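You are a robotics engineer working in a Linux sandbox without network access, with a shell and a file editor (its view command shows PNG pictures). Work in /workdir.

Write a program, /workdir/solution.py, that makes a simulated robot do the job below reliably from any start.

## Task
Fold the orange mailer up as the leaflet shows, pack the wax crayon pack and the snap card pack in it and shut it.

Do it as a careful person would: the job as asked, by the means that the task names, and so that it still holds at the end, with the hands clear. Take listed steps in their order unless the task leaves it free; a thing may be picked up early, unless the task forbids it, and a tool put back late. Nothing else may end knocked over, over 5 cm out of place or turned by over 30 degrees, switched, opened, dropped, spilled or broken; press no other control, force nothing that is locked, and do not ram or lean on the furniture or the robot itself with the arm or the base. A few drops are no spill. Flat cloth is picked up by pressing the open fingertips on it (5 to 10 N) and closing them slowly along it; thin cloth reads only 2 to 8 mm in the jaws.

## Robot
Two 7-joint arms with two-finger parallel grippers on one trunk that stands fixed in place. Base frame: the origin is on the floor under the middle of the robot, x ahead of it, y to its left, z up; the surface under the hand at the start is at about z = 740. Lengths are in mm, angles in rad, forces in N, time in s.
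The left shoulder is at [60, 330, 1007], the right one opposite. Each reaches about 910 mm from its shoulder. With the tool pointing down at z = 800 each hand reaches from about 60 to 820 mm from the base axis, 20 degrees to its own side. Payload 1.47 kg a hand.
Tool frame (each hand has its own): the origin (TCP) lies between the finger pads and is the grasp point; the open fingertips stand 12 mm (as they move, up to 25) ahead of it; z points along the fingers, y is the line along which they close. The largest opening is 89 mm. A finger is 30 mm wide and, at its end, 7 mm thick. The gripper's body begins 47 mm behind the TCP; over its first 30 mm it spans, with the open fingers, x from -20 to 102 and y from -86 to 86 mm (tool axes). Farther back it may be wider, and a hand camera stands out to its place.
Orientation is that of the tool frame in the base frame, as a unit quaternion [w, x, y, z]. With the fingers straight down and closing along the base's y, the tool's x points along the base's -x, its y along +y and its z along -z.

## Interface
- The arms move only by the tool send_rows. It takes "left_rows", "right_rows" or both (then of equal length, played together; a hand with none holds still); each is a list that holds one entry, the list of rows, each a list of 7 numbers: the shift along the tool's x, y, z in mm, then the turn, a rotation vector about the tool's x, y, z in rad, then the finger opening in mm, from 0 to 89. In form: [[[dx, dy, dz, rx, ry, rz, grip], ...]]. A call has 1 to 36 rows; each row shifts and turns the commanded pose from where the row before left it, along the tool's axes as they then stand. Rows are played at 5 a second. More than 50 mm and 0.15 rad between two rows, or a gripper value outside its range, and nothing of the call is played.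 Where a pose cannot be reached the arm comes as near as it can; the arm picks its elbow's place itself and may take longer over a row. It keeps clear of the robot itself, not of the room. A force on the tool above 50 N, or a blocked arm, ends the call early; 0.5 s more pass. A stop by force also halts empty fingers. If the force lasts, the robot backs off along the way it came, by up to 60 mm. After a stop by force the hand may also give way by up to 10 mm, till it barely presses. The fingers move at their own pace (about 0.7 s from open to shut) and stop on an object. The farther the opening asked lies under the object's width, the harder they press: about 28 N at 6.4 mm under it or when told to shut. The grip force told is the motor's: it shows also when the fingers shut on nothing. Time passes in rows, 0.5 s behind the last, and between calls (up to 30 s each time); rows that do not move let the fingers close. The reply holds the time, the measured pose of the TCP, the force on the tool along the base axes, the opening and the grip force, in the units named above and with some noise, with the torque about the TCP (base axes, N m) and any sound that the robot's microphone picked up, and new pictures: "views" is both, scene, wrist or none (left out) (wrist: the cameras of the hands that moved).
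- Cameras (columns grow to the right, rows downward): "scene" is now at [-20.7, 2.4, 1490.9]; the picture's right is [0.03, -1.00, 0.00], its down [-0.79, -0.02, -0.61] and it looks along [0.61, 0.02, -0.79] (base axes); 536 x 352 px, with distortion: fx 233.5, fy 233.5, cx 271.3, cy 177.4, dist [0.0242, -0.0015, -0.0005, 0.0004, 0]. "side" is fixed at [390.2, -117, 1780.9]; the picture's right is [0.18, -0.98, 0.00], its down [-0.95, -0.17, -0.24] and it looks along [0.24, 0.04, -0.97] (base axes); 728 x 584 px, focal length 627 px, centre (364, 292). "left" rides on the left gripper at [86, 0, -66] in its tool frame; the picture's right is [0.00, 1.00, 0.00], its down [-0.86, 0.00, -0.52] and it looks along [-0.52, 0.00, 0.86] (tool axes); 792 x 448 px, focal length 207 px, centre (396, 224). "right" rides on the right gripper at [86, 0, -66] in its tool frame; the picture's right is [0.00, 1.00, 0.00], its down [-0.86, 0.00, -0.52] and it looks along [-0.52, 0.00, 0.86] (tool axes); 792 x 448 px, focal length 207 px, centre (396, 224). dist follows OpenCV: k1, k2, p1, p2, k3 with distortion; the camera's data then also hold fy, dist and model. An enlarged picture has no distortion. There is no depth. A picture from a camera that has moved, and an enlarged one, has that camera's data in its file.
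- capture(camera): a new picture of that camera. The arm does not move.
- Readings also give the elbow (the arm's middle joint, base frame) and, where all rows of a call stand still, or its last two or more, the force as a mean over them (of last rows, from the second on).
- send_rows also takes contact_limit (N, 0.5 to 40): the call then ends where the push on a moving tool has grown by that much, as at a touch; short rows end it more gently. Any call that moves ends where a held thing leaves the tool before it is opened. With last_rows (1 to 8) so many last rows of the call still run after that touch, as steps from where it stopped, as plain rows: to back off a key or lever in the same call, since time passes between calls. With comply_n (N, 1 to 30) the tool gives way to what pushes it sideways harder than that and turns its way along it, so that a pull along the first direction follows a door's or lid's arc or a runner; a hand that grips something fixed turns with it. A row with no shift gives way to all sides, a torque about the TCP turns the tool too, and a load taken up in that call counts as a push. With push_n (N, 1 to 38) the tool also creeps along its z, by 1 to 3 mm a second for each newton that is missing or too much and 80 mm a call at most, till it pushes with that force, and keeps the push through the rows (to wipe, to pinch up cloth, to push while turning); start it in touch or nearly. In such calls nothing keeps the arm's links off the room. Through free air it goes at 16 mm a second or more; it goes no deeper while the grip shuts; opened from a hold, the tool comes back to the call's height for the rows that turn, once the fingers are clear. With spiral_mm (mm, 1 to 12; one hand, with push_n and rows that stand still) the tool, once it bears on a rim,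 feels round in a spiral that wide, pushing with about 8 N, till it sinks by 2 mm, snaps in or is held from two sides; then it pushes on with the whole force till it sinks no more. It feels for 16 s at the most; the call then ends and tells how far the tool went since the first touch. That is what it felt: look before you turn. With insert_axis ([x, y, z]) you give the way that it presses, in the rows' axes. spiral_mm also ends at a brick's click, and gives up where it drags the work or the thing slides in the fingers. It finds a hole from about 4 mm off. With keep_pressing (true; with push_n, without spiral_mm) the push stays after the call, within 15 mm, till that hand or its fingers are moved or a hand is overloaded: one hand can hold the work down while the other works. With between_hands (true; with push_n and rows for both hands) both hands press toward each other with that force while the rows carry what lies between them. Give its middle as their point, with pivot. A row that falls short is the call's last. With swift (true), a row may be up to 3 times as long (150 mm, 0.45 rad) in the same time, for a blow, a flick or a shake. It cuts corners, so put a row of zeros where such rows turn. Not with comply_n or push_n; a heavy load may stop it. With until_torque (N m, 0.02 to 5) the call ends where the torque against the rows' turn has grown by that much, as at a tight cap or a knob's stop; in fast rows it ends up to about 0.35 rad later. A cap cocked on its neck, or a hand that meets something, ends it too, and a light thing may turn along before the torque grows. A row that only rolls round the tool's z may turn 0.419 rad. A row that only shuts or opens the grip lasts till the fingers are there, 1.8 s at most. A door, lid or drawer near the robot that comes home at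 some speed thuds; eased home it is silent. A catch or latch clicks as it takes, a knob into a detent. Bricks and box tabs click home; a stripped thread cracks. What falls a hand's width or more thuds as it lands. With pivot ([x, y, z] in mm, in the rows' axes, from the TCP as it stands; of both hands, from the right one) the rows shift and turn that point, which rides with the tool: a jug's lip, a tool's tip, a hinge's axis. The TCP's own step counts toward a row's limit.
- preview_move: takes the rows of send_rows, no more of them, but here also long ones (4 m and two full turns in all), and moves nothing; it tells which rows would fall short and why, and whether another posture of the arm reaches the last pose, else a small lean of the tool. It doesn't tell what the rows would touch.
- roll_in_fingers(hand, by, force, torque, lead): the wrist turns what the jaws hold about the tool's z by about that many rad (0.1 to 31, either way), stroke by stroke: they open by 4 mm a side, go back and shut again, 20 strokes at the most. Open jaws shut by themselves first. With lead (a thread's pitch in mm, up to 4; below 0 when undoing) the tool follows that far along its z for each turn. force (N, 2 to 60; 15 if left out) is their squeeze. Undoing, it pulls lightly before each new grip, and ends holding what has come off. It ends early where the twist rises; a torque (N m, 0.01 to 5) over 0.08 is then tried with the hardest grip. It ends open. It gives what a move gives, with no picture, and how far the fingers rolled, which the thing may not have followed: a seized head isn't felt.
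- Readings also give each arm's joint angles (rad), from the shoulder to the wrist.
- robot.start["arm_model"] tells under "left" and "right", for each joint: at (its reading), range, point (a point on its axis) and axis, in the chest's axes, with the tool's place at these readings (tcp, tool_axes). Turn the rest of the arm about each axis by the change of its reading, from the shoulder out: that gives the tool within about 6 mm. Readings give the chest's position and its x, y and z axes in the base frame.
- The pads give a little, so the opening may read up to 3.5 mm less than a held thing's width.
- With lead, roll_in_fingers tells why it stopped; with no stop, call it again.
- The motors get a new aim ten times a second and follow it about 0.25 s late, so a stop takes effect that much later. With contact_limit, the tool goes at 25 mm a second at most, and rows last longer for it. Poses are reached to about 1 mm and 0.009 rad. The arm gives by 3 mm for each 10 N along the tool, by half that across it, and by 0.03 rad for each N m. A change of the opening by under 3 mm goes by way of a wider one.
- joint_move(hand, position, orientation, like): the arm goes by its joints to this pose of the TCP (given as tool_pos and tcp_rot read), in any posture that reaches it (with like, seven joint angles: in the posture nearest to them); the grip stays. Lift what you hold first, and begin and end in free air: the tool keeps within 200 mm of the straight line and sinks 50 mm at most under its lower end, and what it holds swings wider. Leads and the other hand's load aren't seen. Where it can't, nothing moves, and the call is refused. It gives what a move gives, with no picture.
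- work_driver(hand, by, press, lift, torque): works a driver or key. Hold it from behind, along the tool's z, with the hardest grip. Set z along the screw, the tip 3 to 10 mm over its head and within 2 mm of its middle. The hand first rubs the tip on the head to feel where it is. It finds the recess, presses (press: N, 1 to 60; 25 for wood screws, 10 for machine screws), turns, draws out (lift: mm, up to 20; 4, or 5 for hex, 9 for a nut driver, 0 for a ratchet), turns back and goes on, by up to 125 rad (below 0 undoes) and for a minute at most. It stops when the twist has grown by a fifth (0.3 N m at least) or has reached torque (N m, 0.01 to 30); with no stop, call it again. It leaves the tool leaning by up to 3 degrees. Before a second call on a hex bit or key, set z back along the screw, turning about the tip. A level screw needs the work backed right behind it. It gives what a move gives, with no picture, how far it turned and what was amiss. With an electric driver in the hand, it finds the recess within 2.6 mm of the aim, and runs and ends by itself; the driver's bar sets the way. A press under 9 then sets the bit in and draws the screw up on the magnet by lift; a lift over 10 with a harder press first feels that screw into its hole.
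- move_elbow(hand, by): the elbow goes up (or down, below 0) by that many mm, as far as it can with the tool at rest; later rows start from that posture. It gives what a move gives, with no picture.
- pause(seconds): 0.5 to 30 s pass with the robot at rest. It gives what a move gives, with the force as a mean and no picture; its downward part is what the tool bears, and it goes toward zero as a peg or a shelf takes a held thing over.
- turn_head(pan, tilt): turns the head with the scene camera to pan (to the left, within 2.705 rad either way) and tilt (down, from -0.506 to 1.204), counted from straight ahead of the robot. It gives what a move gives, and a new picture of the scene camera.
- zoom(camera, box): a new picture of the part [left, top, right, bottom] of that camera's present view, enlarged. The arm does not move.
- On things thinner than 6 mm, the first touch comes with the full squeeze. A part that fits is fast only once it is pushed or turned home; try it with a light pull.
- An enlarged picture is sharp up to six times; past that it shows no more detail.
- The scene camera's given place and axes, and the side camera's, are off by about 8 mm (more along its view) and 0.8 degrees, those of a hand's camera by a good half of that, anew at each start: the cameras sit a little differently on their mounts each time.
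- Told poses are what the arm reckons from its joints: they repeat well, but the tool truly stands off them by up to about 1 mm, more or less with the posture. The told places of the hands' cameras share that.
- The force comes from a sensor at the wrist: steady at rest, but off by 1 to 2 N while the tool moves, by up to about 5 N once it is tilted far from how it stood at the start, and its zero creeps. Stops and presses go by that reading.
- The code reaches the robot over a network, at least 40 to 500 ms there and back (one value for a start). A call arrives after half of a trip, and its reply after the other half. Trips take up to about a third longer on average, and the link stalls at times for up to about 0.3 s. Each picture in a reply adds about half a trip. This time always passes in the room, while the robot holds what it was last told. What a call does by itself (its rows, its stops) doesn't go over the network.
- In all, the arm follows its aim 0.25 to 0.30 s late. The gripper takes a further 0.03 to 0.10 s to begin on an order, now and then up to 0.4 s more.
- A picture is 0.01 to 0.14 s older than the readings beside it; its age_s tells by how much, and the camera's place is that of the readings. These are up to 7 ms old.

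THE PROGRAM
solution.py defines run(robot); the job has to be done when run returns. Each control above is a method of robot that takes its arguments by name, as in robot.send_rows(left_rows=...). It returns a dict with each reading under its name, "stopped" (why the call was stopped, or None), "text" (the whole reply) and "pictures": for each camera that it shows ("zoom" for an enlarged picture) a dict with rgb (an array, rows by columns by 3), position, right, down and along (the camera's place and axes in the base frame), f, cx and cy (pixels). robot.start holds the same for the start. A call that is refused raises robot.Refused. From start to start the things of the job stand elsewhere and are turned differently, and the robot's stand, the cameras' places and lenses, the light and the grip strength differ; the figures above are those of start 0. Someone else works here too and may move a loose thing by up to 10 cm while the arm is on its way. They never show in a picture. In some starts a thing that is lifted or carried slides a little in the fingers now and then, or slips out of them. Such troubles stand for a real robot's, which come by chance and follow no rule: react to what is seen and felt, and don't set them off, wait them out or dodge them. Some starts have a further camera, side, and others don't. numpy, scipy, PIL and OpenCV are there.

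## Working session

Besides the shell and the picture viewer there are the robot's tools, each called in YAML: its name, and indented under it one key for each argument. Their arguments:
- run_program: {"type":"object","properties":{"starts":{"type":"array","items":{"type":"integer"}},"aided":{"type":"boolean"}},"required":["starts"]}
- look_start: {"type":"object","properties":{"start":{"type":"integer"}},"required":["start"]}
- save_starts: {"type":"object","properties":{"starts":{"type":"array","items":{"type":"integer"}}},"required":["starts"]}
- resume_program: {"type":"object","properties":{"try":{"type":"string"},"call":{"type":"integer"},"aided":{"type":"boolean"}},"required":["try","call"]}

Start 0 reads:
t: 0.0
left_tool_pos: [433.3, 162.6, 1062.8]
left_tcp_rot: [0.001, 0.0, 1.0, 0.0]
left_contact_force: [0.0, 0.0, 0.0]
left_ft_torque: [0.0, 0.0, 0.0]
left_opening: 88.8
left_grasp_force: 0.1
left_joint angles: [0.695, -0.246, -0.239, 2.016, -0.059, 1.365, -2.667]
left_elbow: [51.1, 354.0, 1303.9]
right_tool_pos: [436.8, -151.5, 1014.7]
right_tcp_rot: [0.001, -0.002, 1.0, 0.0]
right_contact_force: [0.0, 0.0, 0.0]
right_ft_torque: [0.0, 0.0, 0.0]
right_opening: 88.8
right_grasp_force: 0.0
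right_joint angles: [1.456, -0.344, -0.892, 2.112, -0.281, 1.262, -2.464]
right_elbow: [93.2, -402.1, 1294.2]
chest position: [0.0, -0.0, 1007.0]
chest axes: [[1.0, -0.0002, 0.0], [0.0002, 1.0, 0.0], [0.0, 0.0, 1.0]]
head pan, tilt: [0.028, 0.911]
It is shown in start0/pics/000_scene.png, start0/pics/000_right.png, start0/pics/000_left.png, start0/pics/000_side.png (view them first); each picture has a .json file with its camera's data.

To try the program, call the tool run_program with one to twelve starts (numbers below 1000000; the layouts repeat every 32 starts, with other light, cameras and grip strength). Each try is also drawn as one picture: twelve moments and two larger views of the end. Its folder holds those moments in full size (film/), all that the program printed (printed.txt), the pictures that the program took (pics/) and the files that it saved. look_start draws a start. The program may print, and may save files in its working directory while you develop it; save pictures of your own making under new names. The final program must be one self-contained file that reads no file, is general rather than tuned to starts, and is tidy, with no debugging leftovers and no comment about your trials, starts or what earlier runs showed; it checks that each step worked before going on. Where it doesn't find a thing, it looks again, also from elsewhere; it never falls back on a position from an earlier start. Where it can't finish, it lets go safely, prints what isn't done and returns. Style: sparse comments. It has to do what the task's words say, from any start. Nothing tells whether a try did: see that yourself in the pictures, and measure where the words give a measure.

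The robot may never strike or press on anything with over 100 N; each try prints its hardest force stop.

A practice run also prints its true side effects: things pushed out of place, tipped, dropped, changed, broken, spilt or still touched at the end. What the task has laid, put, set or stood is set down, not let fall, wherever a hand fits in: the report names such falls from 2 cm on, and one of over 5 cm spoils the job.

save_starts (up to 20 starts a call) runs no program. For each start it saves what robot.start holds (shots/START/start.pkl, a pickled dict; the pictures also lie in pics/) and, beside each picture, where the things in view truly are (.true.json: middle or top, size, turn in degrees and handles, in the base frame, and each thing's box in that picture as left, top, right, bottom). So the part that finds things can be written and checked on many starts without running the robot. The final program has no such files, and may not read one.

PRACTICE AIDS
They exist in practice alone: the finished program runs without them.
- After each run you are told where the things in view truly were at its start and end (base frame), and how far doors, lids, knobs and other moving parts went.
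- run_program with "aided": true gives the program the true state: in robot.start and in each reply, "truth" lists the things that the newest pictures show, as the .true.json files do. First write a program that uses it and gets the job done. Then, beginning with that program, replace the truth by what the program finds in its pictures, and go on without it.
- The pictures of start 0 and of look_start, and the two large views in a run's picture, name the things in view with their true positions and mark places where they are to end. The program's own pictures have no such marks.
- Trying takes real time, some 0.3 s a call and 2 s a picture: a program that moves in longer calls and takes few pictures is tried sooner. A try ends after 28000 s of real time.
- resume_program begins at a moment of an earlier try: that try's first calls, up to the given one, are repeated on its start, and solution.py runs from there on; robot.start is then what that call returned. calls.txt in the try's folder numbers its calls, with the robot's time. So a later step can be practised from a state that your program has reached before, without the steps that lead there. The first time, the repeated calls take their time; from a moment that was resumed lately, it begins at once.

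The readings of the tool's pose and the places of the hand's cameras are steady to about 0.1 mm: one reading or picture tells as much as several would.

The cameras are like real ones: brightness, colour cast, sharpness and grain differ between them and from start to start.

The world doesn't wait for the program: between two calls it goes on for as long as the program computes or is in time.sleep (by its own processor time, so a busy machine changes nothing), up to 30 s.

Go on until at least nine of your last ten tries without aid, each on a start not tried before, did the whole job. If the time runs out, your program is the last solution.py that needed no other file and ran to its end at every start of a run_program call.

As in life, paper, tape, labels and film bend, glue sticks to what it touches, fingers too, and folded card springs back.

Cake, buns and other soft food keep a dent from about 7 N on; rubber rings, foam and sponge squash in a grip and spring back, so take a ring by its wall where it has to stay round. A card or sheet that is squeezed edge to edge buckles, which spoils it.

```bash
cd /workdir; ls -laR . | head -60; nproc; free -g; python3 -c "import cv2, numpy, scipy; print(cv2.__version__, numpy.__version__, scipy.__version__)"; for f in start0/pics/*.json; do echo $f; cat $f; echo; done
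```

```text
.:
total 16
drwxr-xr-x  4 agent agent 4096 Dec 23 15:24 .
drwxr-xr-x 22 root  root  4096 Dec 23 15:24 ..
drwxr-xr-x  2 agent agent 4096 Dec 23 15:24 pics
drwxr-xr-x  3 agent agent 4096 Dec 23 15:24 start0

./pics:
total 8
drwxr-xr-x 2 agent agent 4096 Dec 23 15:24 .
drwxr-xr-x 4 agent agent 4096 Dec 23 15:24 ..

./start0:
total 12
drwxr-xr-x 3 agent agent 4096 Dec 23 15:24 .
drwxr-xr-x 4 agent agent 4096 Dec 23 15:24 ..
drwxr-xr-x 2 agent agent 4096 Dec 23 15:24 pics

./start0/pics:
total 1908
drwxr-xr-x 2 agent agent   4096 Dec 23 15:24 .
drwxr-xr-x 3 agent agent   4096 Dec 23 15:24 ..
-rw-r--r-- 1 agent agent    193 Jan  1  1970 000_left.json
-rw-r--r-- 1 agent agent 516753 Jan  1  1970 000_left.png
-rw-r--r-- 1 agent agent    193 Jan  1  1970 000_right.json
-rw-r--r-- 1 agent agent 561954 Jan  1  1970 000_right.png
-rw-r--r-- 1 agent agent    273 Jan  1  1970 000_scene.json
-rw-r--r-- 1 agent agent 267386 Jan  1  1970 000_scene.png
-rw-r--r-- 1 agent agent    197 Jan  1  1970 000_side.json
-rw-r--r-- 1 agent agent 571604 Jan  1  1970 000_side.png
2
               total        used        free      shared  buff/cache   available
Mem:               3           0           3           0           0           3
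Swap:              0           0           0
4.12.0 2.3.5 1.16.1
start0/pics/000_left.json
{"position": [347.9, 162.8, 1129.8], "right": [-0.0008, 1.0, 0.0007], "down": [0.8563, 0.0002, 0.5166], "along": [0.5166, 0.0011, -0.8563], "f": 206.9, "cx": 396.0, "cy": 224.0, "age_s": 0.017}
start0/pics/000_right.json
{"position": [351.4, -151.4, 1080.0], "right": [-0.0049, 1.0, 0.0003], "down": [0.8563, 0.0041, 0.5165], "along": [0.5165, 0.0028, -0.8563], "f": 206.9, "cx": 396.0, "cy": 224.0, "age_s": 0.03}
start0/pics/000_scene.json
{"position": [-20.7, 2.4, 1490.9], "right": [0.0285, -0.9996, 0.0], "down": [-0.7899, -0.0225, -0.6128], "along": [0.6125, 0.0175, -0.7903], "f": 233.5, "cx": 271.3, "cy": 177.4, "fy": 233.5, "dist": [0.0242, -0.0015, -0.0005, 0.0004, 0], "model": "radial", "age_s": 0.037}
start0/pics/000_side.json
{"position": [390.2, -117.0, 1780.9], "right": [0.1788, -0.9839, 0.0], "down": [-0.9542, -0.1734, -0.2436], "along": [0.2397, 0.0436, -0.9699], "f": 626.7, "cx": 364.0, "cy": 292.0, "age_s": 0.061}
```

View /workdir/start0/pics/000_scene.png

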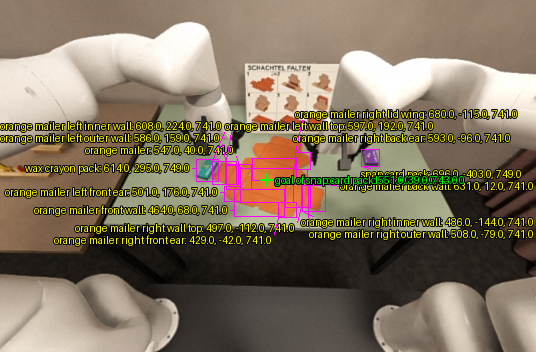

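View /workdir/start0/pics/000_side.png

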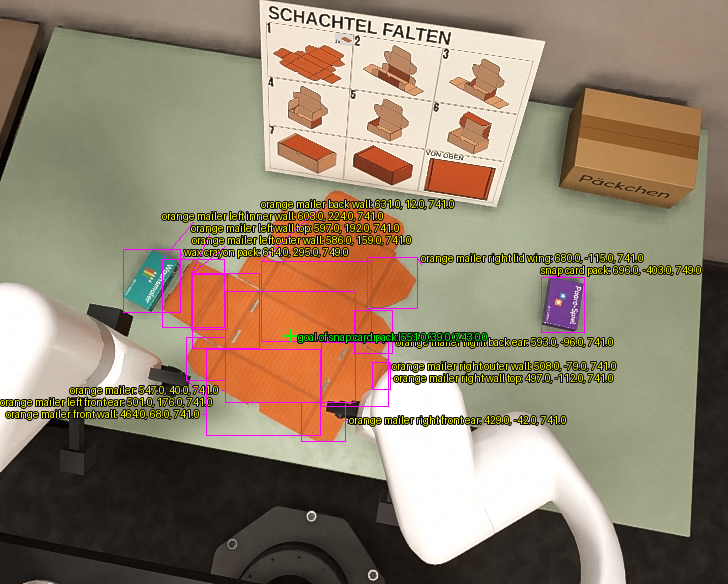

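View /workdir/start0/pics/000_left.png

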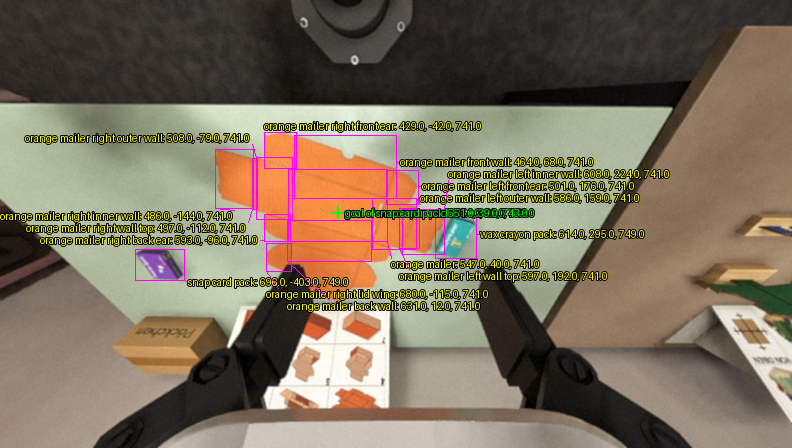

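View /workdir/start0/pics/000_right.png

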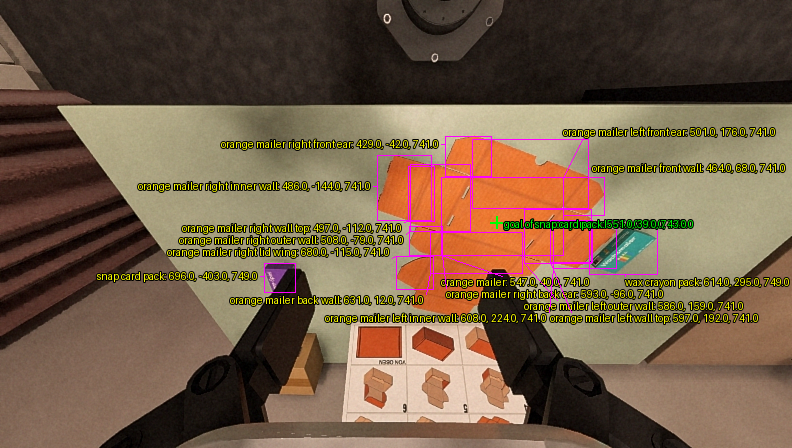

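save_starts:
  starts: [0,1,2,3,4,5,6,7,8,9,10,11,12,13,14,15]

```text
shots/0: start.pkl, pics/000_scene.true.json, pics/000_right.true.json, pics/000_left.true.json, pics/000_side.true.json
shots/1: start.pkl, pics/000_scene.true.json, pics/000_right.true.json, pics/000_left.true.json, pics/000_side.true.json
shots/2: start.pkl, pics/000_scene.true.json, pics/000_right.true.json, pics/000_left.true.json, pics/000_side.true.json
shots/3: start.pkl, pics/000_scene.true.json, pics/000_right.true.json, pics/000_left.true.json, pics/000_side.true.json
shots/4: start.pkl, pics/000_scene.true.json, pics/000_right.true.json, pics/000_left.true.json, pics/000_side.true.json
shots/5: start.pkl, pics/000_scene.true.json, pics/000_right.true.json, pics/000_left.true.json, pics/000_side.true.json
shots/6: start.pkl, pics/000_scene.true.json, pics/000_right.true.json, pics/000_left.true.json, pics/000_side.true.json
shots/7: start.pkl, pics/000_scene.true.json, pics/000_right.true.json, pics/000_left.true.json, pics/000_side.true.json
shots/8: start.pkl, pics/000_scene.true.json, pics/000_right.true.json, pics/000_left.true.json, pics/000_side.true.json
shots/9: start.pkl, pics/000_scene.true.json, pics/000_right.true.json, pics/000_left.true.json, pics/000_side.true.json
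shots/10: start.pkl, pics/000_scene.true.json, pics/000_right.true.json, pics/000_left.true.json, pics/000_side.true.json
shots/11: start.pkl, pics/000_scene.true.json, pics/000_right.true.json, pics/000_left.true.json, pics/000_side.true.json
shots/12: start.pkl, pics/000_scene.true.json, pics/000_right.true.json, pics/000_left.true.json, pics/000_side.true.json
shots/13: start.pkl, pics/000_scene.true.json, pics/000_right.true.json, pics/000_left.true.json, pics/000_side.true.json
shots/14: start.pkl, pics/000_scene.true.json, pics/000_right.true.json, pics/000_left.true.json, pics/000_side.true.json
shots/15: start.pkl, pics/000_scene.true.json, pics/000_right.true.json, pics/000_left.true.json, pics/000_side.true.json
```

```bash
cd /workdir; ls -la shots/0 shots/0/pics; cat shots/0/pics/000_side.true.json; python3 -c "
import pickle
d=pickle.load(open('shots/0/start.pkl','rb'))
for k,v in d.items():
    if k!='pictures': print(k, v)
"
```

```text
shots/0:
total 3896
drwxr-xr-x  3 agent agent    4096 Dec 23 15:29 .
drwxr-xr-x 18 agent agent    4096 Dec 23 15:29 ..
drwxr-xr-x  2 agent agent    4096 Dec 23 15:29 pics
-rw-r--r--  1 agent agent 3975594 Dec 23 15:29 start.pkl

shots/0/pics:
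total 1912
drwxr-xr-x 2 agent agent   4096 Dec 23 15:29 .
drwxr-xr-x 3 agent agent   4096 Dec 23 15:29 ..
-rw-r--r-- 1 agent agent    193 Jan  1  1970 000_left.json
-rw-r--r-- 1 agent agent 514198 Jan  1  1970 000_left.png
-rw-r--r-- 1 agent agent   3511 Jan  1  1970 000_left.true.json
-rw-r--r-- 1 agent agent    193 Jan  1  1970 000_right.json
-rw-r--r-- 1 agent agent 572272 Jan  1  1970 000_right.png
-rw-r--r-- 1 agent agent   3511 Jan  1  1970 000_right.true.json
-rw-r--r-- 1 agent agent    273 Jan  1  1970 000_scene.json
-rw-r--r-- 1 agent agent 251869 Jan  1  1970 000_scene.png
-rw-r--r-- 1 agent agent   3511 Jan  1  1970 000_scene.true.json
-rw-r--r-- 1 agent agent    197 Jan  1  1970 000_side.json
-rw-r--r-- 1 agent agent 571678 Jan  1  1970 000_side.png
-rw-r--r-- 1 agent agent   3482 Jan  1  1970 000_side.true.json
{"time_s": 0.0, "things": [{"name": "orange mailer", "centre": [547.0, 40.0, 741.0], "size": [186.0, 113.0, 3.0], "yaw": -108.0, "tilt": 0, "foot_top_z": [740.0, 743.0], "box": [225, 291, 355, 402]}, {"name": "wax crayon pack", "centre": [614.0, 295.0, 749.0], "size": [95.0, 52.0, 18.0], "yaw": 163.0, "tilt": 0, "foot_top_z": [740.0, 758.0], "box": [123, 249, 180, 312]}, {"name": "orange mailer inside", "top": [551.0, 39.0, 743.0], "size": [142.0, 86.0], "yaw": -108.0}, {"name": "snap card pack", "centre": [696.0, -403.0, 749.0], "size": [82.0, 56.0, 19.0], "yaw": 177.0, "tilt": 0, "foot_top_z": [740.0, 759.0], "box": [541, 277, 584, 332]}, {"name": "orange mailer right inner wall", "centre": [486.0, -144.0, 741.0], "handles": [[478.0, -166.0, 741.0]], "moves": "turns", "axis": [-0.95, 0.32, 0.0], "pivot": [496.0, -115.0, 741.0], "now": 0.0, "shut_open": [90.0, 0.0]}, {"name": "orange mailer right wall top", "centre": [497.0, -112.0, 741.0], "moves":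 "turns", "axis": [-0.95, 0.32, 0.0], "pivot": [498.0, -108.0, 741.0], "now": 0.0, "shut_open": [90.0, 0.0], "box": [372, 362, 390, 389]}, {"name": "orange mailer right outer wall", "centre": [508.0, -79.0, 741.0], "moves": "turns", "axis": [-0.95, 0.32, 0.0], "pivot": [518.0, -48.0, 741.0], "now": -0.0, "shut_open": [90.0, 0.0], "box": [321, 342, 388, 406]}, {"name": "orange mailer right front ear", "centre": [429.0, -42.0, 741.0], "handles": [[426.0, -61.0, 741.0]], "moves": "turns", "axis": [-0.95, 0.32, 0.0], "pivot": [434.0, -17.0, 741.0], "now": -0.0, "shut_open": [90.0, 0.0], "box": [301, 402, 345, 441]}, {"name": "orange mailer right back ear", "centre": [593.0, -96.0, 741.0], "handles": [[583.0, -114.0, 741.0]], "moves": "turns", "axis": [-0.95, 0.32, 0.0], "pivot": [603.0, -73.0, 741.0], "now": 0.0, "shut_open": [90.0, 0.0], "box": [354, 310, 392, 353]}, {"name": "orange mailer left front ear", "centre": [501.0, 176.0, 741.0], "handles": [[511.0, 194.0, 741.0]], "moves": "turns", "axis": [0.95, -0.32, 0.0], "pivot": [491.0, 153.0, 741.0], "now": -0.0, "shut_open": [90.0, 0.0], "box": [186, 337, 225, 380]}, {"name": "orange mailer front wall", "centre": [464.0, 68.0, 741.0], "moves": "turns", "axis": [0.32, 0.95, 0.0], "pivot": [493.0, 58.0, 741.0], "now": 0.0, "shut_open": [90.0, 0.0], "box": [206, 349, 320, 435]}, {"name": "orange mailer left outer wall", "centre": [586.0, 159.0, 741.0], "moves": "turns", "axis": [0.95, -0.32, 0.0], "pivot": [576.0, 129.0, 741.0], "now": -0.0, "shut_open": [90.0, 0.0], "box": [192, 273, 259, 348]}, {"name": "orange mailer left wall top", "centre": [597.0, 192.0, 741.0], "moves": "turns", "axis": [0.95, -0.32, 0.0], "pivot": [596.0, 188.0, 741.0], "now": 0.0, "shut_open": [90.0, 0.0], "box": [191, 274, 227, 329]}, {"name": "orange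 mailer right lid wing", "centre": [680.0, -115.0, 741.0], "handles": [[683.0, -140.0, 741.0]], "moves": "turns", "axis": [-0.95, 0.32, 0.0], "pivot": [685.0, -92.0, 741.0], "now": 0.0, "shut_open": [90.0, 0.0], "box": [367, 257, 417, 308]}, {"name": "orange mailer left inner wall", "centre": [608.0, 224.0, 741.0], "handles": [[616.0, 246.0, 741.0]], "moves": "turns", "axis": [0.95, -0.32, 0.0], "pivot": [598.0, 195.0, 741.0], "now": 0.0, "shut_open": [90.0, 0.0], "box": [162, 259, 224, 327]}, {"name": "orange mailer back wall", "centre": [631.0, 12.0, 741.0], "moves": "turns", "axis": [-0.32, -0.95, 0.0], "pivot": [601.0, 22.0, 741.0], "now": -0.0, "shut_open": [90.0, 0.0], "box": [261, 261, 371, 341]}]}stopped None
text t: 0.0
left_tool_pos: [433.3, 162.6, 1062.8]
left_tcp_rot: [0.001, 0.0, 1.0, 0.0]
left_contact_force: [0.0, 0.0, 0.0]
left_ft_torque: [0.0, 0.0, 0.0]
left_opening: 88.8
left_grasp_force: 0.1
left_joint angles: [0.695, -0.246, -0.239, 2.016, -0.059, 1.365, -2.667]
left_elbow: [51.1, 354.0, 1303.9]
right_tool_pos: [436.8, -151.5, 1014.7]
right_tcp_rot: [0.001, -0.002, 1.0, 0.0]
right_contact_force: [0.0, 0.0, 0.0]
right_ft_torque: [0.0, 0.0, 0.0]
right_opening: 88.8
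right_grasp_force: 0.0
right_joint angles: [1.456, -0.344, -0.892, 2.112, -0.281, 1.262, -2.464]
right_elbow: [93.2, -402.1, 1294.2]
chest position: [0.0, -0.0, 1007.0]
chest axes: [[1.0, -0.0002, 0.0], [0.0002, 1.0, 0.0], [0.0, 0.0, 1.0]]
head pan, tilt: [0.028, 0.911]
t 0.0
left_tool_pos [433.3, 162.6, 1062.8]
left_tcp_rot [0.001, 0.0, 1.0, 0.0]
left_contact_force [0.0, 0.0, 0.0]
left_ft_torque [0.0, 0.0, 0.0]
left_opening 88.8
left_grasp_force 0.1
left_joint angles [0.695, -0.246, -0.239, 2.016, -0.059, 1.365, -2.667]
left_elbow [51.1, 354.0, 1303.9]
right_tool_pos [436.8, -151.5, 1014.7]
right_tcp_rot [0.001, -0.002, 1.0, 0.0]
right_contact_force [0.0, 0.0, 0.0]
right_ft_torque [0.0, 0.0, 0.0]
right_opening 88.8
right_grasp_force 0.0
right_joint angles [1.456, -0.344, -0.892, 2.112, -0.281, 1.262, -2.464]
right_elbow [93.2, -402.1, 1294.2]
chest position [0.0, -0.0, 1007.0]
chest axes [[1.0, -0.0002, 0.0], [0.0002, 1.0, 0.0], [0.0, 0.0, 1.0]]
head pan, tilt [0.028, 0.911]
arm_model {'left': {'at': [0.69447, -0.24627, -0.23911, 2.01568, -0.05934, 1.36485, -2.66756], 'range': [[-3.05433, 3.05433], [-2.02458, 2.05949], [-3.05433, 3.05433], [-0.05236, 3.15905], [-3.05433, 3.05433], [-1.65806, 3.10669], [-3.05433, 3.05433]], 'point': [[60.0, 330.0, 0.0], [60.0, 330.0, 0.0], [5.1, 375.7, 284.2], [51.1, 353.6, 296.6], [365.5, 197.4, 302.6], [365.5, 197.4, 302.6], [433.2, 162.6, 205.7]], 'axis': [[0.0, 0.0, -1.0], [0.64, 0.7684, 0.0], [0.1874, -0.1561, -0.9698], [0.4452, 0.8936, -0.0578], [-0.871, 0.4471, 0.2036], [0.4567, 0.8896, 0.0002], [-0.0009, 0.0002, 1.0]], 'slides': [False, False, False, False, False, False, False], 'tcp': [433.3, 162.6, 55.9], 'tool_axes': [[-1.0, 0.0003, -0.0009], [0.0003, 1.0, -0.0002], [0.0009, -0.0002, -1.0]]}, 'right': {'at': [1.4556, -0.344, -0.89134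, 2.11115, -0.2803, 1.26257, -2.46475], 'range': [[-3.05433, 3.05433], [-2.02458, 2.05949], [-3.05433, 3.05433], [-0.05236, 3.15905], [-3.05433, 3.05433], [-1.65806, 3.10669], [-3.05433, 3.05433]], 'point': [[60.0, -330.0, 0.0], [60.0, -330.0, 0.0], [48.6, -428.2, 275.8], [92.8, -402.0, 287.0], [377.5, -199.0, 254.3], [377.5, -199.0, 254.3], [436.7, -151.3, 157.4]], 'axis': [[0.0, 0.0, 1.0], [-0.9934, 0.115, 0.0], [-0.0388, -0.3351, 0.9414], [-0.5401, 0.7997, 0.2624], [0.7409, 0.5996, -0.3026], [-0.6294, 0.7771, -0.0013], [0.0014, -0.0005, -1.0]], 'slides': [False, False, False, False, False, False, False], 'tcp': [436.9, -151.3, 7.6], 'tool_axes': [[-1.0, -0.0039, -0.0014], [-0.0039, 1.0, -0.0005], [0.0014, -0.0005, -1.0]]}}
```

save_starts:
  starts: [16,17,18,19,20,21,22,23,24,25,26,27,28,29,30,31]

```text
shots/16: start.pkl, pics/000_scene.true.json, pics/000_right.true.json, pics/000_left.true.json, pics/000_side.true.json
shots/17: start.pkl, pics/000_scene.true.json, pics/000_right.true.json, pics/000_left.true.json, pics/000_side.true.json
shots/18: start.pkl, pics/000_scene.true.json, pics/000_right.true.json, pics/000_left.true.json, pics/000_side.true.json
shots/19: start.pkl, pics/000_scene.true.json, pics/000_right.true.json, pics/000_left.true.json, pics/000_side.true.json
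shots/20: start.pkl, pics/000_scene.true.json, pics/000_right.true.json, pics/000_left.true.json, pics/000_side.true.json
shots/21: start.pkl, pics/000_scene.true.json, pics/000_right.true.json, pics/000_left.true.json, pics/000_side.true.json
shots/22: start.pkl, pics/000_scene.true.json, pics/000_right.true.json, pics/000_left.true.json, pics/000_side.true.json
shots/23: start.pkl, pics/000_scene.true.json, pics/000_right.true.json, pics/000_left.true.json, pics/000_side.true.json
shots/24: start.pkl, pics/000_scene.true.json, pics/000_right.true.json, pics/000_left.true.json, pics/000_side.true.json
shots/25: start.pkl, pics/000_scene.true.json, pics/000_right.true.json, pics/000_left.true.json, pics/000_side.true.json
shots/26: start.pkl, pics/000_scene.true.json, pics/000_right.true.json, pics/000_left.true.json, pics/000_side.true.json
shots/27: start.pkl, pics/000_scene.true.json, pics/000_right.true.json, pics/000_left.true.json, pics/000_side.true.json
shots/28: start.pkl, pics/000_scene.true.json, pics/000_right.true.json, pics/000_left.true.json, pics/000_side.true.json
shots/29: start.pkl, pics/000_scene.true.json, pics/000_right.true.json, pics/000_left.true.json, pics/000_side.true.json
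shots/30: start.pkl, pics/000_scene.true.json, pics/000_right.true.json, pics/000_left.true.json, pics/000_side.true.json
shots/31: start.pkl, pics/000_scene.true.json, pics/000_right.true.json, pics/000_left.true.json, pics/000_side.true.json
```

```bash
cd /workdir; mkdir -p tmp; cat > tmp/summ.py <<'E'
import json,glob,pickle,numpy as np,cv2
for s in range(32):
    th={}
    for f in glob.glob(f'shots/{s}/pics/*.true.json'):
        for t in json.load(open(f))['things']: th[t['name']]=t
    d=pickle.load(open(f'shots/{s}/start.pkl','rb'))
    print(s, list(d['pictures']), d['chest position'], d['left_tool_pos'], d['right_tool_pos'])
    for n,t in th.items():
        if 'size' in t: print('    ',n,t.get('centre',t.get('top')),t['size'],t['yaw'])
E
python3 tmp/summ.py
python3 - <<'E'
import cv2,numpy as np
for k in range(4):
    ims=[cv2.resize(cv2.imread(f'/workdir/shots/{s}/pics/000_side.png'),(546,438)) for s in range(8*k,8*k+8)]
    cv2.imwrite(f'/workdir/tmp/sides{k}.png',np.vstack([np.hstack(ims[:4]),np.hstack(ims[4:])]))
E
```

```text
0 ['scene', 'right', 'left', 'side'] [0.0, -0.0, 1007.0] [433.3, 162.6, 1062.8] [436.8, -151.5, 1014.7]
     orange mailer [547.0, 40.0, 741.0] [186.0, 113.0, 3.0] -108.0
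     wax crayon pack [614.0, 295.0, 749.0] [95.0, 52.0, 18.0] 163.0
     orange mailer inside [551.0, 39.0, 743.0] [142.0, 86.0] -108.0
     snap card pack [696.0, -403.0, 749.0] [82.0, 56.0, 19.0] 177.0
1 ['scene', 'right', 'left', 'side'] [0.0, -0.1, 1007.1] [348.5, 607.8, 1035.7] [443.1, -675.9, 1021.7]
     orange mailer [548.0, 23.0, 741.0] [186.0, 113.0, 3.0] -62.0
     wax crayon pack [678.0, 301.0, 749.0] [95.0, 52.0, 18.0] 49.0
     orange mailer inside [552.0, 25.0, 743.0] [142.0, 86.0] -62.0
     snap card pack [659.0, -326.0, 749.0] [82.0, 56.0, 19.0] -93.0
2 ['scene', 'right', 'left', 'side'] [-0.1, 0.1, 1007.0] [388.6, 252.0, 1056.5] [431.7, -166.5, 1006.1]
     orange mailer [553.0, 85.0, 741.0] [186.0, 113.0, 3.0] -84.0
     wax crayon pack [682.0, 290.0, 749.0] [95.0, 52.0, 18.0] 33.0
     orange mailer inside [557.0, 85.0, 743.0] [142.0, 86.0] -84.0
     snap card pack [474.0, -289.0, 749.0] [82.0, 56.0, 19.0] 25.0
3 ['scene', 'right', 'left', 'side'] [0.2, 0.1, 1007.2] [419.6, 194.2, 1037.5] [465.0, -173.4, 996.8]
     orange mailer [602.0, 76.0, 741.0] [186.0, 113.0, 3.0] 70.0
     wax crayon pack [543.0, 352.0, 749.0] [95.0, 52.0, 18.0] -143.0
     orange mailer inside [598.0, 77.0, 743.0] [142.0, 86.0] 70.0
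     snap card pack [508.0, -317.0, 749.0] [82.0, 56.0, 19.0] -172.0
4 ['scene', 'right', 'left', 'side'] [-0.1, -0.1, 1007.0] [508.1, 156.6, 978.1] [432.9, -165.3, 1016.1]
     orange mailer [426.0, -2.0, 741.0] [186.0, 113.0, 3.0] -115.0
     wax crayon pack [523.0, 321.0, 749.0] [95.0, 52.0, 18.0] -63.0
     orange mailer inside [430.0, -4.0, 743.0] [142.0, 86.0] -115.0
     snap card pack [560.0, -361.0, 749.0] [82.0, 56.0, 19.0] 35.0
5 ['scene', 'right', 'left', 'side'] [-0.1, 0.0, 1007.0] [416.2, 202.1, 1056.2] [436.8, -152.7, 1006.8]
     orange mailer [599.0, 115.0, 741.0] [186.0, 113.0, 3.0] -113.0
     wax crayon pack [598.0, 345.0, 749.0] [95.0, 52.0, 18.0] -144.0
     orange mailer inside [603.0, 113.0, 743.0] [142.0, 86.0] -113.0
     snap card pack [484.0, -333.0, 749.0] [82.0, 56.0, 19.0] 54.0
6 ['scene', 'right', 'left', 'side'] [-0.1, 0.1, 1007.0] [405.3, 224.0, 1082.5] [454.2, -90.0, 1044.2]
     orange mailer [604.0, 73.0, 741.0] [186.0, 113.0, 3.0] 134.0
     wax crayon pack [494.0, 411.0, 749.0] [95.0, 52.0, 18.0] -16.0
     orange mailer inside [601.0, 70.0, 743.0] [142.0, 86.0] 134.0
     snap card pack [590.0, -295.0, 749.0] [82.0, 56.0, 19.0] 88.0
7 ['scene', 'right', 'left', 'side'] [-0.1, -0.3, 1007.0] [439.6, 144.8, 993.3] [432.9, -164.6, 1044.6]
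     orange mailer [580.0, -13.0, 741.0] [186.0, 113.0, 3.0] -62.0
     wax crayon pack [628.0, 405.0, 749.0] [95.0, 52.0, 18.0] 158.0
     orange mailer inside [584.0, -11.0, 743.0] [142.0, 86.0] -62.0
     snap card pack [554.0, -338.0, 749.0] [82.0, 56.0, 19.0] -124.0
8 ['scene', 'right', 'left', 'side'] [-0.1, -0.0, 1007.1] [366.2, 282.4, 1081.4] [510.9, -18.7, 1072.0]
     orange mailer [561.0, 185.0, 741.0] [186.0, 113.0, 3.0] -75.0
     wax crayon pack [553.0, 503.0, 749.0] [95.0, 52.0, 18.0] -166.0
     orange mailer inside [565.0, 186.0, 743.0] [142.0, 86.0] -75.0
     snap card pack [648.0, -164.0, 749.0] [82.0, 56.0, 19.0] 88.0
9 ['scene', 'right', 'left', 'side'] [-0.1, -0.3, 1007.1] [480.5, 233.3, 985.8] [439.6, -144.0, 998.6]
     orange mailer [519.0, -18.0, 741.0] [186.0, 113.0, 3.0] -98.0
     wax crayon pack [571.0, 345.0, 749.0] [95.0, 52.0, 18.0] -146.0
     orange mailer inside [523.0, -18.0, 743.0] [142.0, 86.0] -98.0
     snap card pack [638.0, -317.0, 749.0] [82.0, 56.0, 19.0] 141.0
10 ['scene', 'right', 'left', 'side'] [-0.0, -0.1, 1006.9] [503.4, 314.7, 985.5] [507.1, -588.1, 1010.7]
     orange mailer [514.0, 152.0, 741.0] [186.0, 113.0, 3.0] -134.0
     wax crayon pack [493.0, 383.0, 749.0] [95.0, 52.0, 18.0] 28.0
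     orange mailer inside [517.0, 150.0, 743.0] [142.0, 86.0] -134.0
     snap card pack [721.0, -202.0, 749.0] [82.0, 56.0, 19.0] -22.0
11 ['scene', 'right', 'left', 'side'] [0.0, 0.0, 1007.1] [405.2, 223.6, 1080.0] [383.6, -77.6, 1058.2]
     orange mailer [506.0, 67.0, 741.0] [186.0, 113.0, 3.0] -47.0
     wax crayon pack [506.0, 451.0, 749.0] [95.0, 52.0, 18.0] 50.0
     orange mailer inside [508.0, 69.0, 743.0] [142.0, 86.0] -47.0
     snap card pack [460.0, -174.0, 749.0] [82.0, 56.0, 19.0] -143.0
12 ['scene', 'right', 'left', 'side'] [0.1, -0.0, 1006.9] [441.0, 678.6, 987.4] [487.7, -198.4, 995.9]
     orange mailer [455.0, 10.0, 741.0] [186.0, 113.0, 3.0] -96.0
     wax crayon pack [595.0, 227.0, 749.0] [95.0, 52.0, 18.0] -168.0
     orange mailer inside [459.0, 9.0, 743.0] [142.0, 86.0] -96.0
     snap card pack [594.0, -278.0, 749.0] [82.0, 56.0, 19.0] 143.0
     bell ornament [530.0, 961.0, 769.0] [42.0, 6.0, 45.0] -90.0
13 ['scene', 'right', 'left', 'side'] [-0.0, -0.1, 1007.0] [453.6, 452.5, 977.6] [462.8, -8.1, 1037.6]
     orange mailer [566.0, 193.0, 741.0] [186.0, 113.0, 3.0] -76.0
     wax crayon pack [578.0, 510.0, 749.0] [95.0, 52.0, 18.0] 35.0
     orange mailer inside [570.0, 194.0, 743.0] [142.0, 86.0] -76.0
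     snap card pack [551.0, -202.0, 749.0] [82.0, 56.0, 19.0] -117.0
14 ['scene', 'right', 'left', 'side'] [0.1, -0.0, 1007.2] [297.1, 652.5, 1036.6] [447.4, -117.2, 975.3]
     orange mailer [572.0, 85.0, 741.0] [186.0, 113.0, 3.0] -89.0
     wax crayon pack [723.0, 440.0, 749.0] [95.0, 52.0, 18.0] -125.0
     orange mailer inside [576.0, 85.0, 743.0] [142.0, 86.0] -89.0
     snap card pack [698.0, -98.0, 749.0] [82.0, 56.0, 19.0] 90.0
15 ['scene', 'right', 'left', 'side'] [0.0, -0.1, 1006.9] [348.2, 608.2, 989.6] [444.1, -674.8, 1031.5]
     orange mailer [556.0, 32.0, 741.0] [186.0, 113.0, 3.0] -100.0
     wax crayon pack [735.0, 240.0, 749.0] [95.0, 52.0, 18.0] -114.0
     orange mailer inside [560.0, 31.0, 743.0] [142.0, 86.0] -100.0
     snap card pack [693.0, -278.0, 749.0] [82.0, 56.0, 19.0] -16.0
16 ['scene', 'right', 'left', 'side'] [0.0, -0.0, 1007.0] [454.6, 280.1, 1007.7] [453.3, -91.9, 1031.9]
     orange mailer [456.0, 112.0, 741.0] [186.0, 113.0, 3.0] -96.0
     wax crayon pack [617.0, 381.0, 749.0] [95.0, 52.0, 18.0] 65.0
     orange mailer inside [460.0, 112.0, 743.0] [142.0, 86.0] -96.0
     snap card pack [570.0, -372.0, 749.0] [82.0, 56.0, 19.0] 159.0
17 ['scene', 'right', 'left', 'side'] [-0.1, 0.0, 1006.9] [417.3, 200.4, 1045.0] [426.8, -177.4, 1068.6]
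     orange mailer [564.0, 18.0, 741.0] [186.0, 113.0, 3.0] -108.0
     wax crayon pack [660.0, 356.0, 749.0] [95.0, 52.0, 18.0] 48.0
     orange mailer inside [568.0, 17.0, 743.0] [142.0, 86.0] -108.0
     snap card pack [650.0, -252.0, 749.0] [82.0, 56.0, 19.0] -176.0
18 ['scene', 'right', 'left', 'side'] [-0.2, -0.1, 1007.0] [586.3, 263.3, 975.3] [418.5, -198.2, 1053.1]
     orange mailer [539.0, 10.0, 741.0] [186.0, 113.0, 3.0] -146.0
     wax crayon pack [543.0, 315.0, 749.0] [95.0, 52.0, 18.0] -140.0
     orange mailer inside [541.0, 6.0, 743.0] [142.0, 86.0] -146.0
     snap card pack [558.0, -324.0, 749.0] [82.0, 56.0, 19.0] -45.0
19 ['scene', 'right', 'left', 'side'] [-0.1, -0.1, 1007.0] [416.1, 202.4, 1024.1] [589.9, -261.6, 973.8]
     orange mailer [571.0, 39.0, 741.0] [186.0, 113.0, 3.0] 149.0
     wax crayon pack [514.0, 393.0, 749.0] [95.0, 52.0, 18.0] -109.0
     orange mailer inside [569.0, 35.0, 743.0] [142.0, 86.0] 149.0
     snap card pack [596.0, -315.0, 749.0] [82.0, 56.0, 19.0] -110.0
20 ['scene', 'right', 'left', 'side'] [0.1, -0.1, 1006.9] [308.8, 643.6, 1033.1] [390.2, -555.4, 1064.5]
     orange mailer [576.0, 120.0, 741.0] [186.0, 113.0, 3.0] 32.0
     wax crayon pack [664.0, 316.0, 749.0] [95.0, 52.0, 18.0] 6.0
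     orange mailer inside [574.0, 123.0, 743.0] [142.0, 86.0] 32.0
     snap card pack [576.0, -232.0, 749.0] [82.0, 56.0, 19.0] 30.0
21 ['scene', 'right', 'left', 'side'] [-0.0, -0.1, 1007.1] [474.5, 330.4, 1053.4] [419.0, -507.1, 1052.4]
     orange mailer [663.0, 182.0, 741.0] [186.0, 113.0, 3.0] 109.0
     wax crayon pack [510.0, 526.0, 749.0] [95.0, 52.0, 18.0] -161.0
     orange mailer inside [659.0, 180.0, 743.0] [142.0, 86.0] 109.0
     snap card pack [584.0, -147.0, 749.0] [82.0, 56.0, 19.0] -88.0
22 ['scene', 'right', 'left', 'side'] [0.0, 0.0, 1007.1] [413.5, 208.3, 1081.5] [435.6, -156.3, 1017.8]
     orange mailer [596.0, 59.0, 741.0] [186.0, 113.0, 3.0] 51.0
     wax crayon pack [625.0, 409.0, 749.0] [95.0, 52.0, 18.0] 67.0
     orange mailer inside [593.0, 61.0, 743.0] [142.0, 86.0] 51.0
     snap card pack [450.0, -220.0, 749.0] [82.0, 56.0, 19.0] -165.0
23 ['scene', 'right', 'left', 'side'] [-0.1, 0.0, 1007.0] [463.5, 266.0, 1016.6] [454.5, -86.6, 1012.9]
     orange mailer [548.0, 83.0, 741.0] [186.0, 113.0, 3.0] -137.0
     wax crayon pack [446.0, 361.0, 749.0] [95.0, 52.0, 18.0] 122.0
     orange mailer inside [550.0, 80.0, 743.0] [142.0, 86.0] -137.0
     snap card pack [439.0, -223.0, 749.0] [82.0, 56.0, 19.0] 87.0
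24 ['scene', 'right', 'left', 'side'] [0.0, 0.1, 1007.0] [475.4, 343.0, 1056.8] [398.5, -544.0, 1064.4]
     orange mailer [677.0, 116.0, 741.0] [186.0, 113.0, 3.0] 92.0
     wax crayon pack [714.0, 483.0, 749.0] [95.0, 52.0, 18.0] 83.0
     orange mailer inside [673.0, 116.0, 743.0] [142.0, 86.0] 92.0
     snap card pack [845.0, -157.0, 749.0] [82.0, 56.0, 19.0] 58.0
25 ['scene', 'right', 'left', 'side'] [-0.1, -0.0, 1006.9] [440.7, 279.1, 1058.9] [427.1, -177.2, 1051.9]
     orange mailer [545.0, 34.0, 741.0] [186.0, 113.0, 3.0] -88.0
     wax crayon pack [612.0, 443.0, 749.0] [95.0, 52.0, 18.0] 1.0
     orange mailer inside [549.0, 34.0, 743.0] [142.0, 86.0] -88.0
     snap card pack [604.0, -292.0, 749.0] [82.0, 56.0, 19.0] -69.0
26 ['scene', 'right', 'left', 'side'] [0.1, 0.0, 1006.9] [415.4, 202.2, 1081.2] [452.5, -96.5, 1020.9]
     orange mailer [491.0, 80.0, 741.0] [186.0, 113.0, 3.0] -58.0
     wax crayon pack [495.0, 385.0, 749.0] [95.0, 52.0, 18.0] -74.0
     orange mailer inside [494.0, 82.0, 743.0] [142.0, 86.0] -58.0
     snap card pack [568.0, -270.0, 749.0] [82.0, 56.0, 19.0] 39.0
27 ['scene', 'right', 'left', 'side'] [0.0, -0.0, 1006.9] [468.1, 258.0, 1000.1] [444.9, -674.9, 1022.3]
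     orange mailer [555.0, 50.0, 741.0] [186.0, 113.0, 3.0] -58.0
     wax crayon pack [566.0, 298.0, 749.0] [95.0, 52.0, 18.0] -73.0
     orange mailer inside [559.0, 53.0, 743.0] [142.0, 86.0] -58.0
     snap card pack [678.0, -399.0, 749.0] [82.0, 56.0, 19.0] -20.0
28 ['scene', 'right', 'left', 'side'] [-0.1, 0.0, 1007.0] [475.9, 240.8, 974.4] [414.8, -204.3, 1025.6]
     orange mailer [453.0, -1.0, 741.0] [186.0, 113.0, 3.0] -122.0
     wax crayon pack [401.0, 269.0, 749.0] [95.0, 52.0, 18.0] 178.0
     orange mailer inside [456.0, -3.0, 743.0] [142.0, 86.0] -122.0
     snap card pack [641.0, -267.0, 749.0] [82.0, 56.0, 19.0] 90.0
29 ['scene', 'right', 'left', 'side'] [-0.1, 0.1, 1007.2] [478.7, 237.6, 995.5] [440.2, -143.9, 1006.8]
     orange mailer [601.0, 84.0, 741.0] [186.0, 113.0, 3.0] 116.0
     wax crayon pack [588.0, 368.0, 749.0] [95.0, 52.0, 18.0] 12.0
     orange mailer inside [597.0, 83.0, 743.0] [142.0, 86.0] 116.0
     snap card pack [537.0, -213.0, 749.0] [82.0, 56.0, 19.0] 2.0
30 ['scene', 'right', 'left', 'side'] [-0.0, -0.1, 1007.0] [379.4, 98.4, 1060.1] [426.1, -182.8, 1051.7]
     orange mailer [510.0, -43.0, 741.0] [186.0, 113.0, 3.0] -72.0
     wax crayon pack [491.0, 311.0, 749.0] [95.0, 52.0, 18.0] -16.0
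     orange mailer inside [514.0, -42.0, 743.0] [142.0, 86.0] -72.0
     snap card pack [477.0, -407.0, 749.0] [82.0, 56.0, 19.0] 92.0
31 ['scene', 'right', 'left', 'side'] [-0.1, 0.1, 1006.9] [414.2, 207.0, 1081.1] [451.0, -105.0, 1051.5]
     orange mailer [604.0, 84.0, 741.0] [186.0, 113.0, 3.0] -30.0
     wax crayon pack [539.0, 412.0, 749.0] [95.0, 52.0, 18.0] -1.0
     orange mailer inside [606.0, 87.0, 743.0] [142.0, 86.0] -30.0
     snap card pack [514.0, -201.0, 749.0] [82.0, 56.0, 19.0] 160.0
```

View /workdir/tmp/sides0.png

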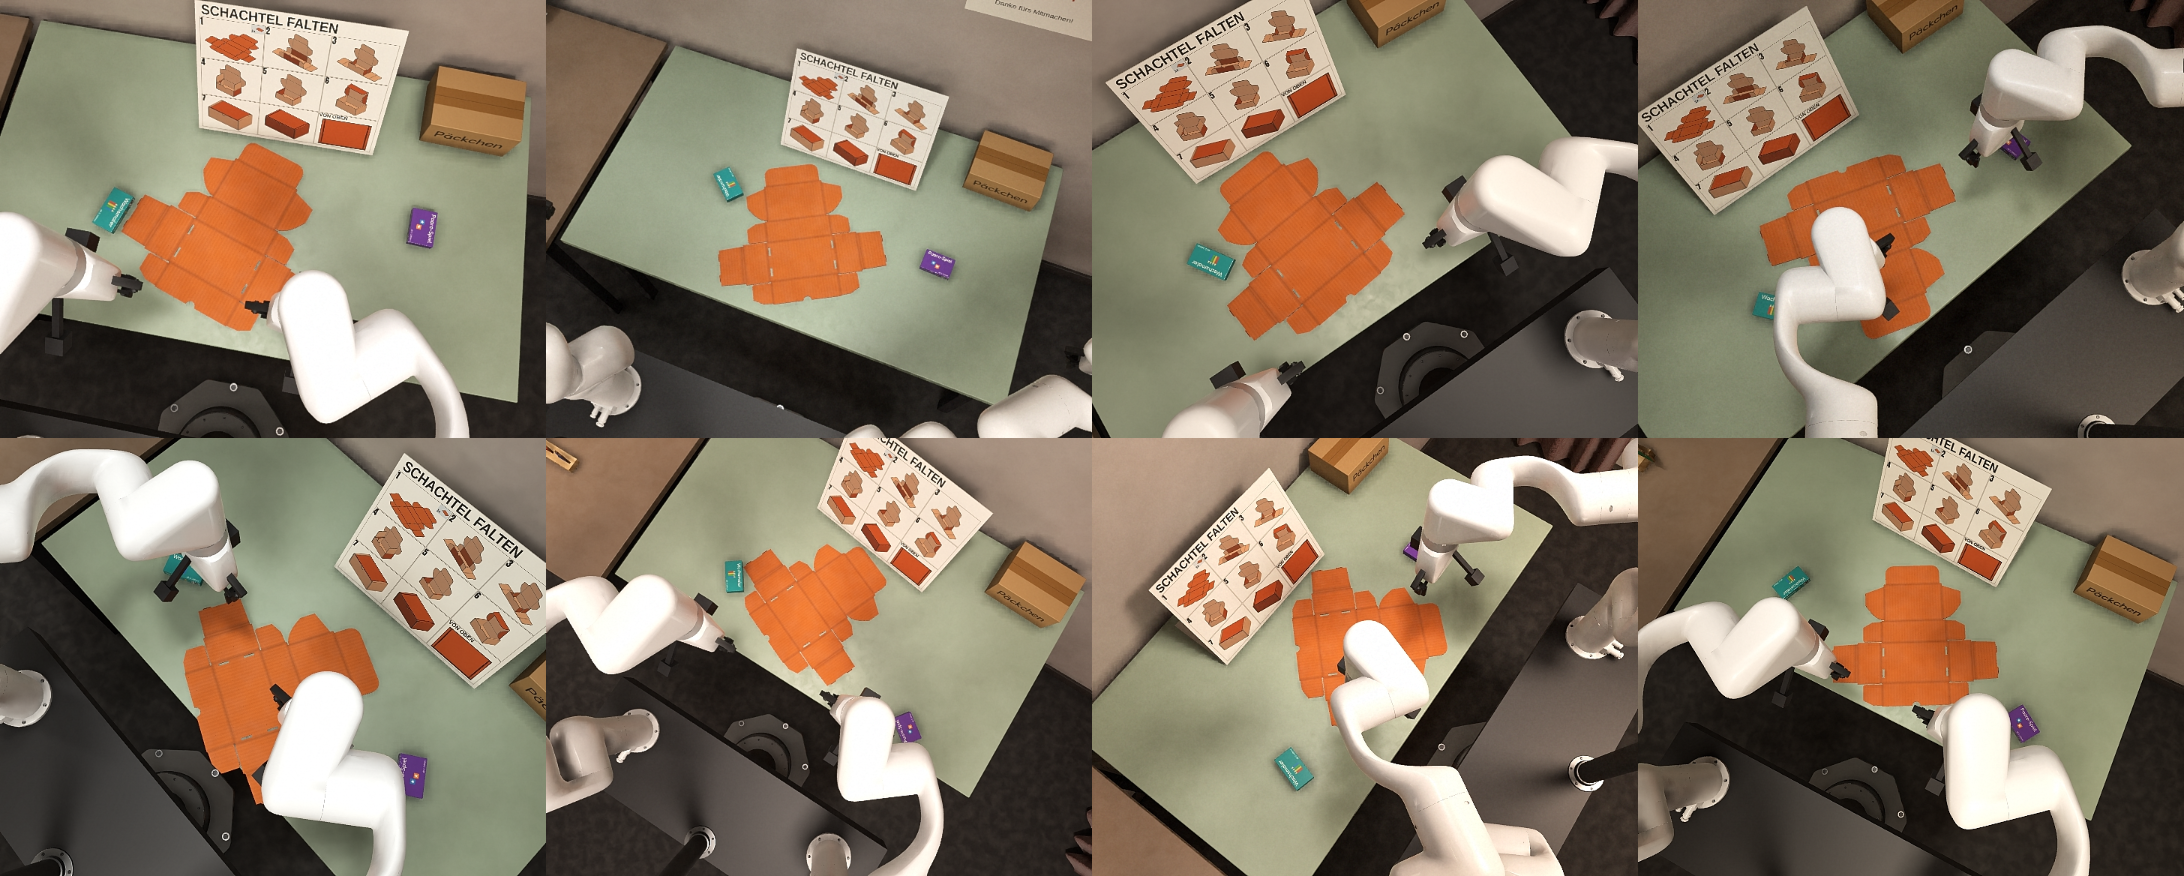

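```bash
cd /workdir; cat > solution.py <<'E'
import numpy as np
def run(robot):
    print(robot.start.keys())
    r=robot.capture(camera='side')
    print(r['text'])
    for box in ([255,0,550,215],[255,15,365,95],[345,25,455,105],[430,35,540,115],[255,70,365,150],[345,80,455,160],[425,90,535,170],[255,115,365,195],[335,125,445,205],[410,130,520,210]):
        r=robot.zoom(camera='side',box=box)
    print(r['text'])
    print({k:(v if k!='rgb' else v.shape) for k,v in r['pictures']['zoom'].items()})
    print(robot.start.get('truth'))
E
```

```text
(no output)
```

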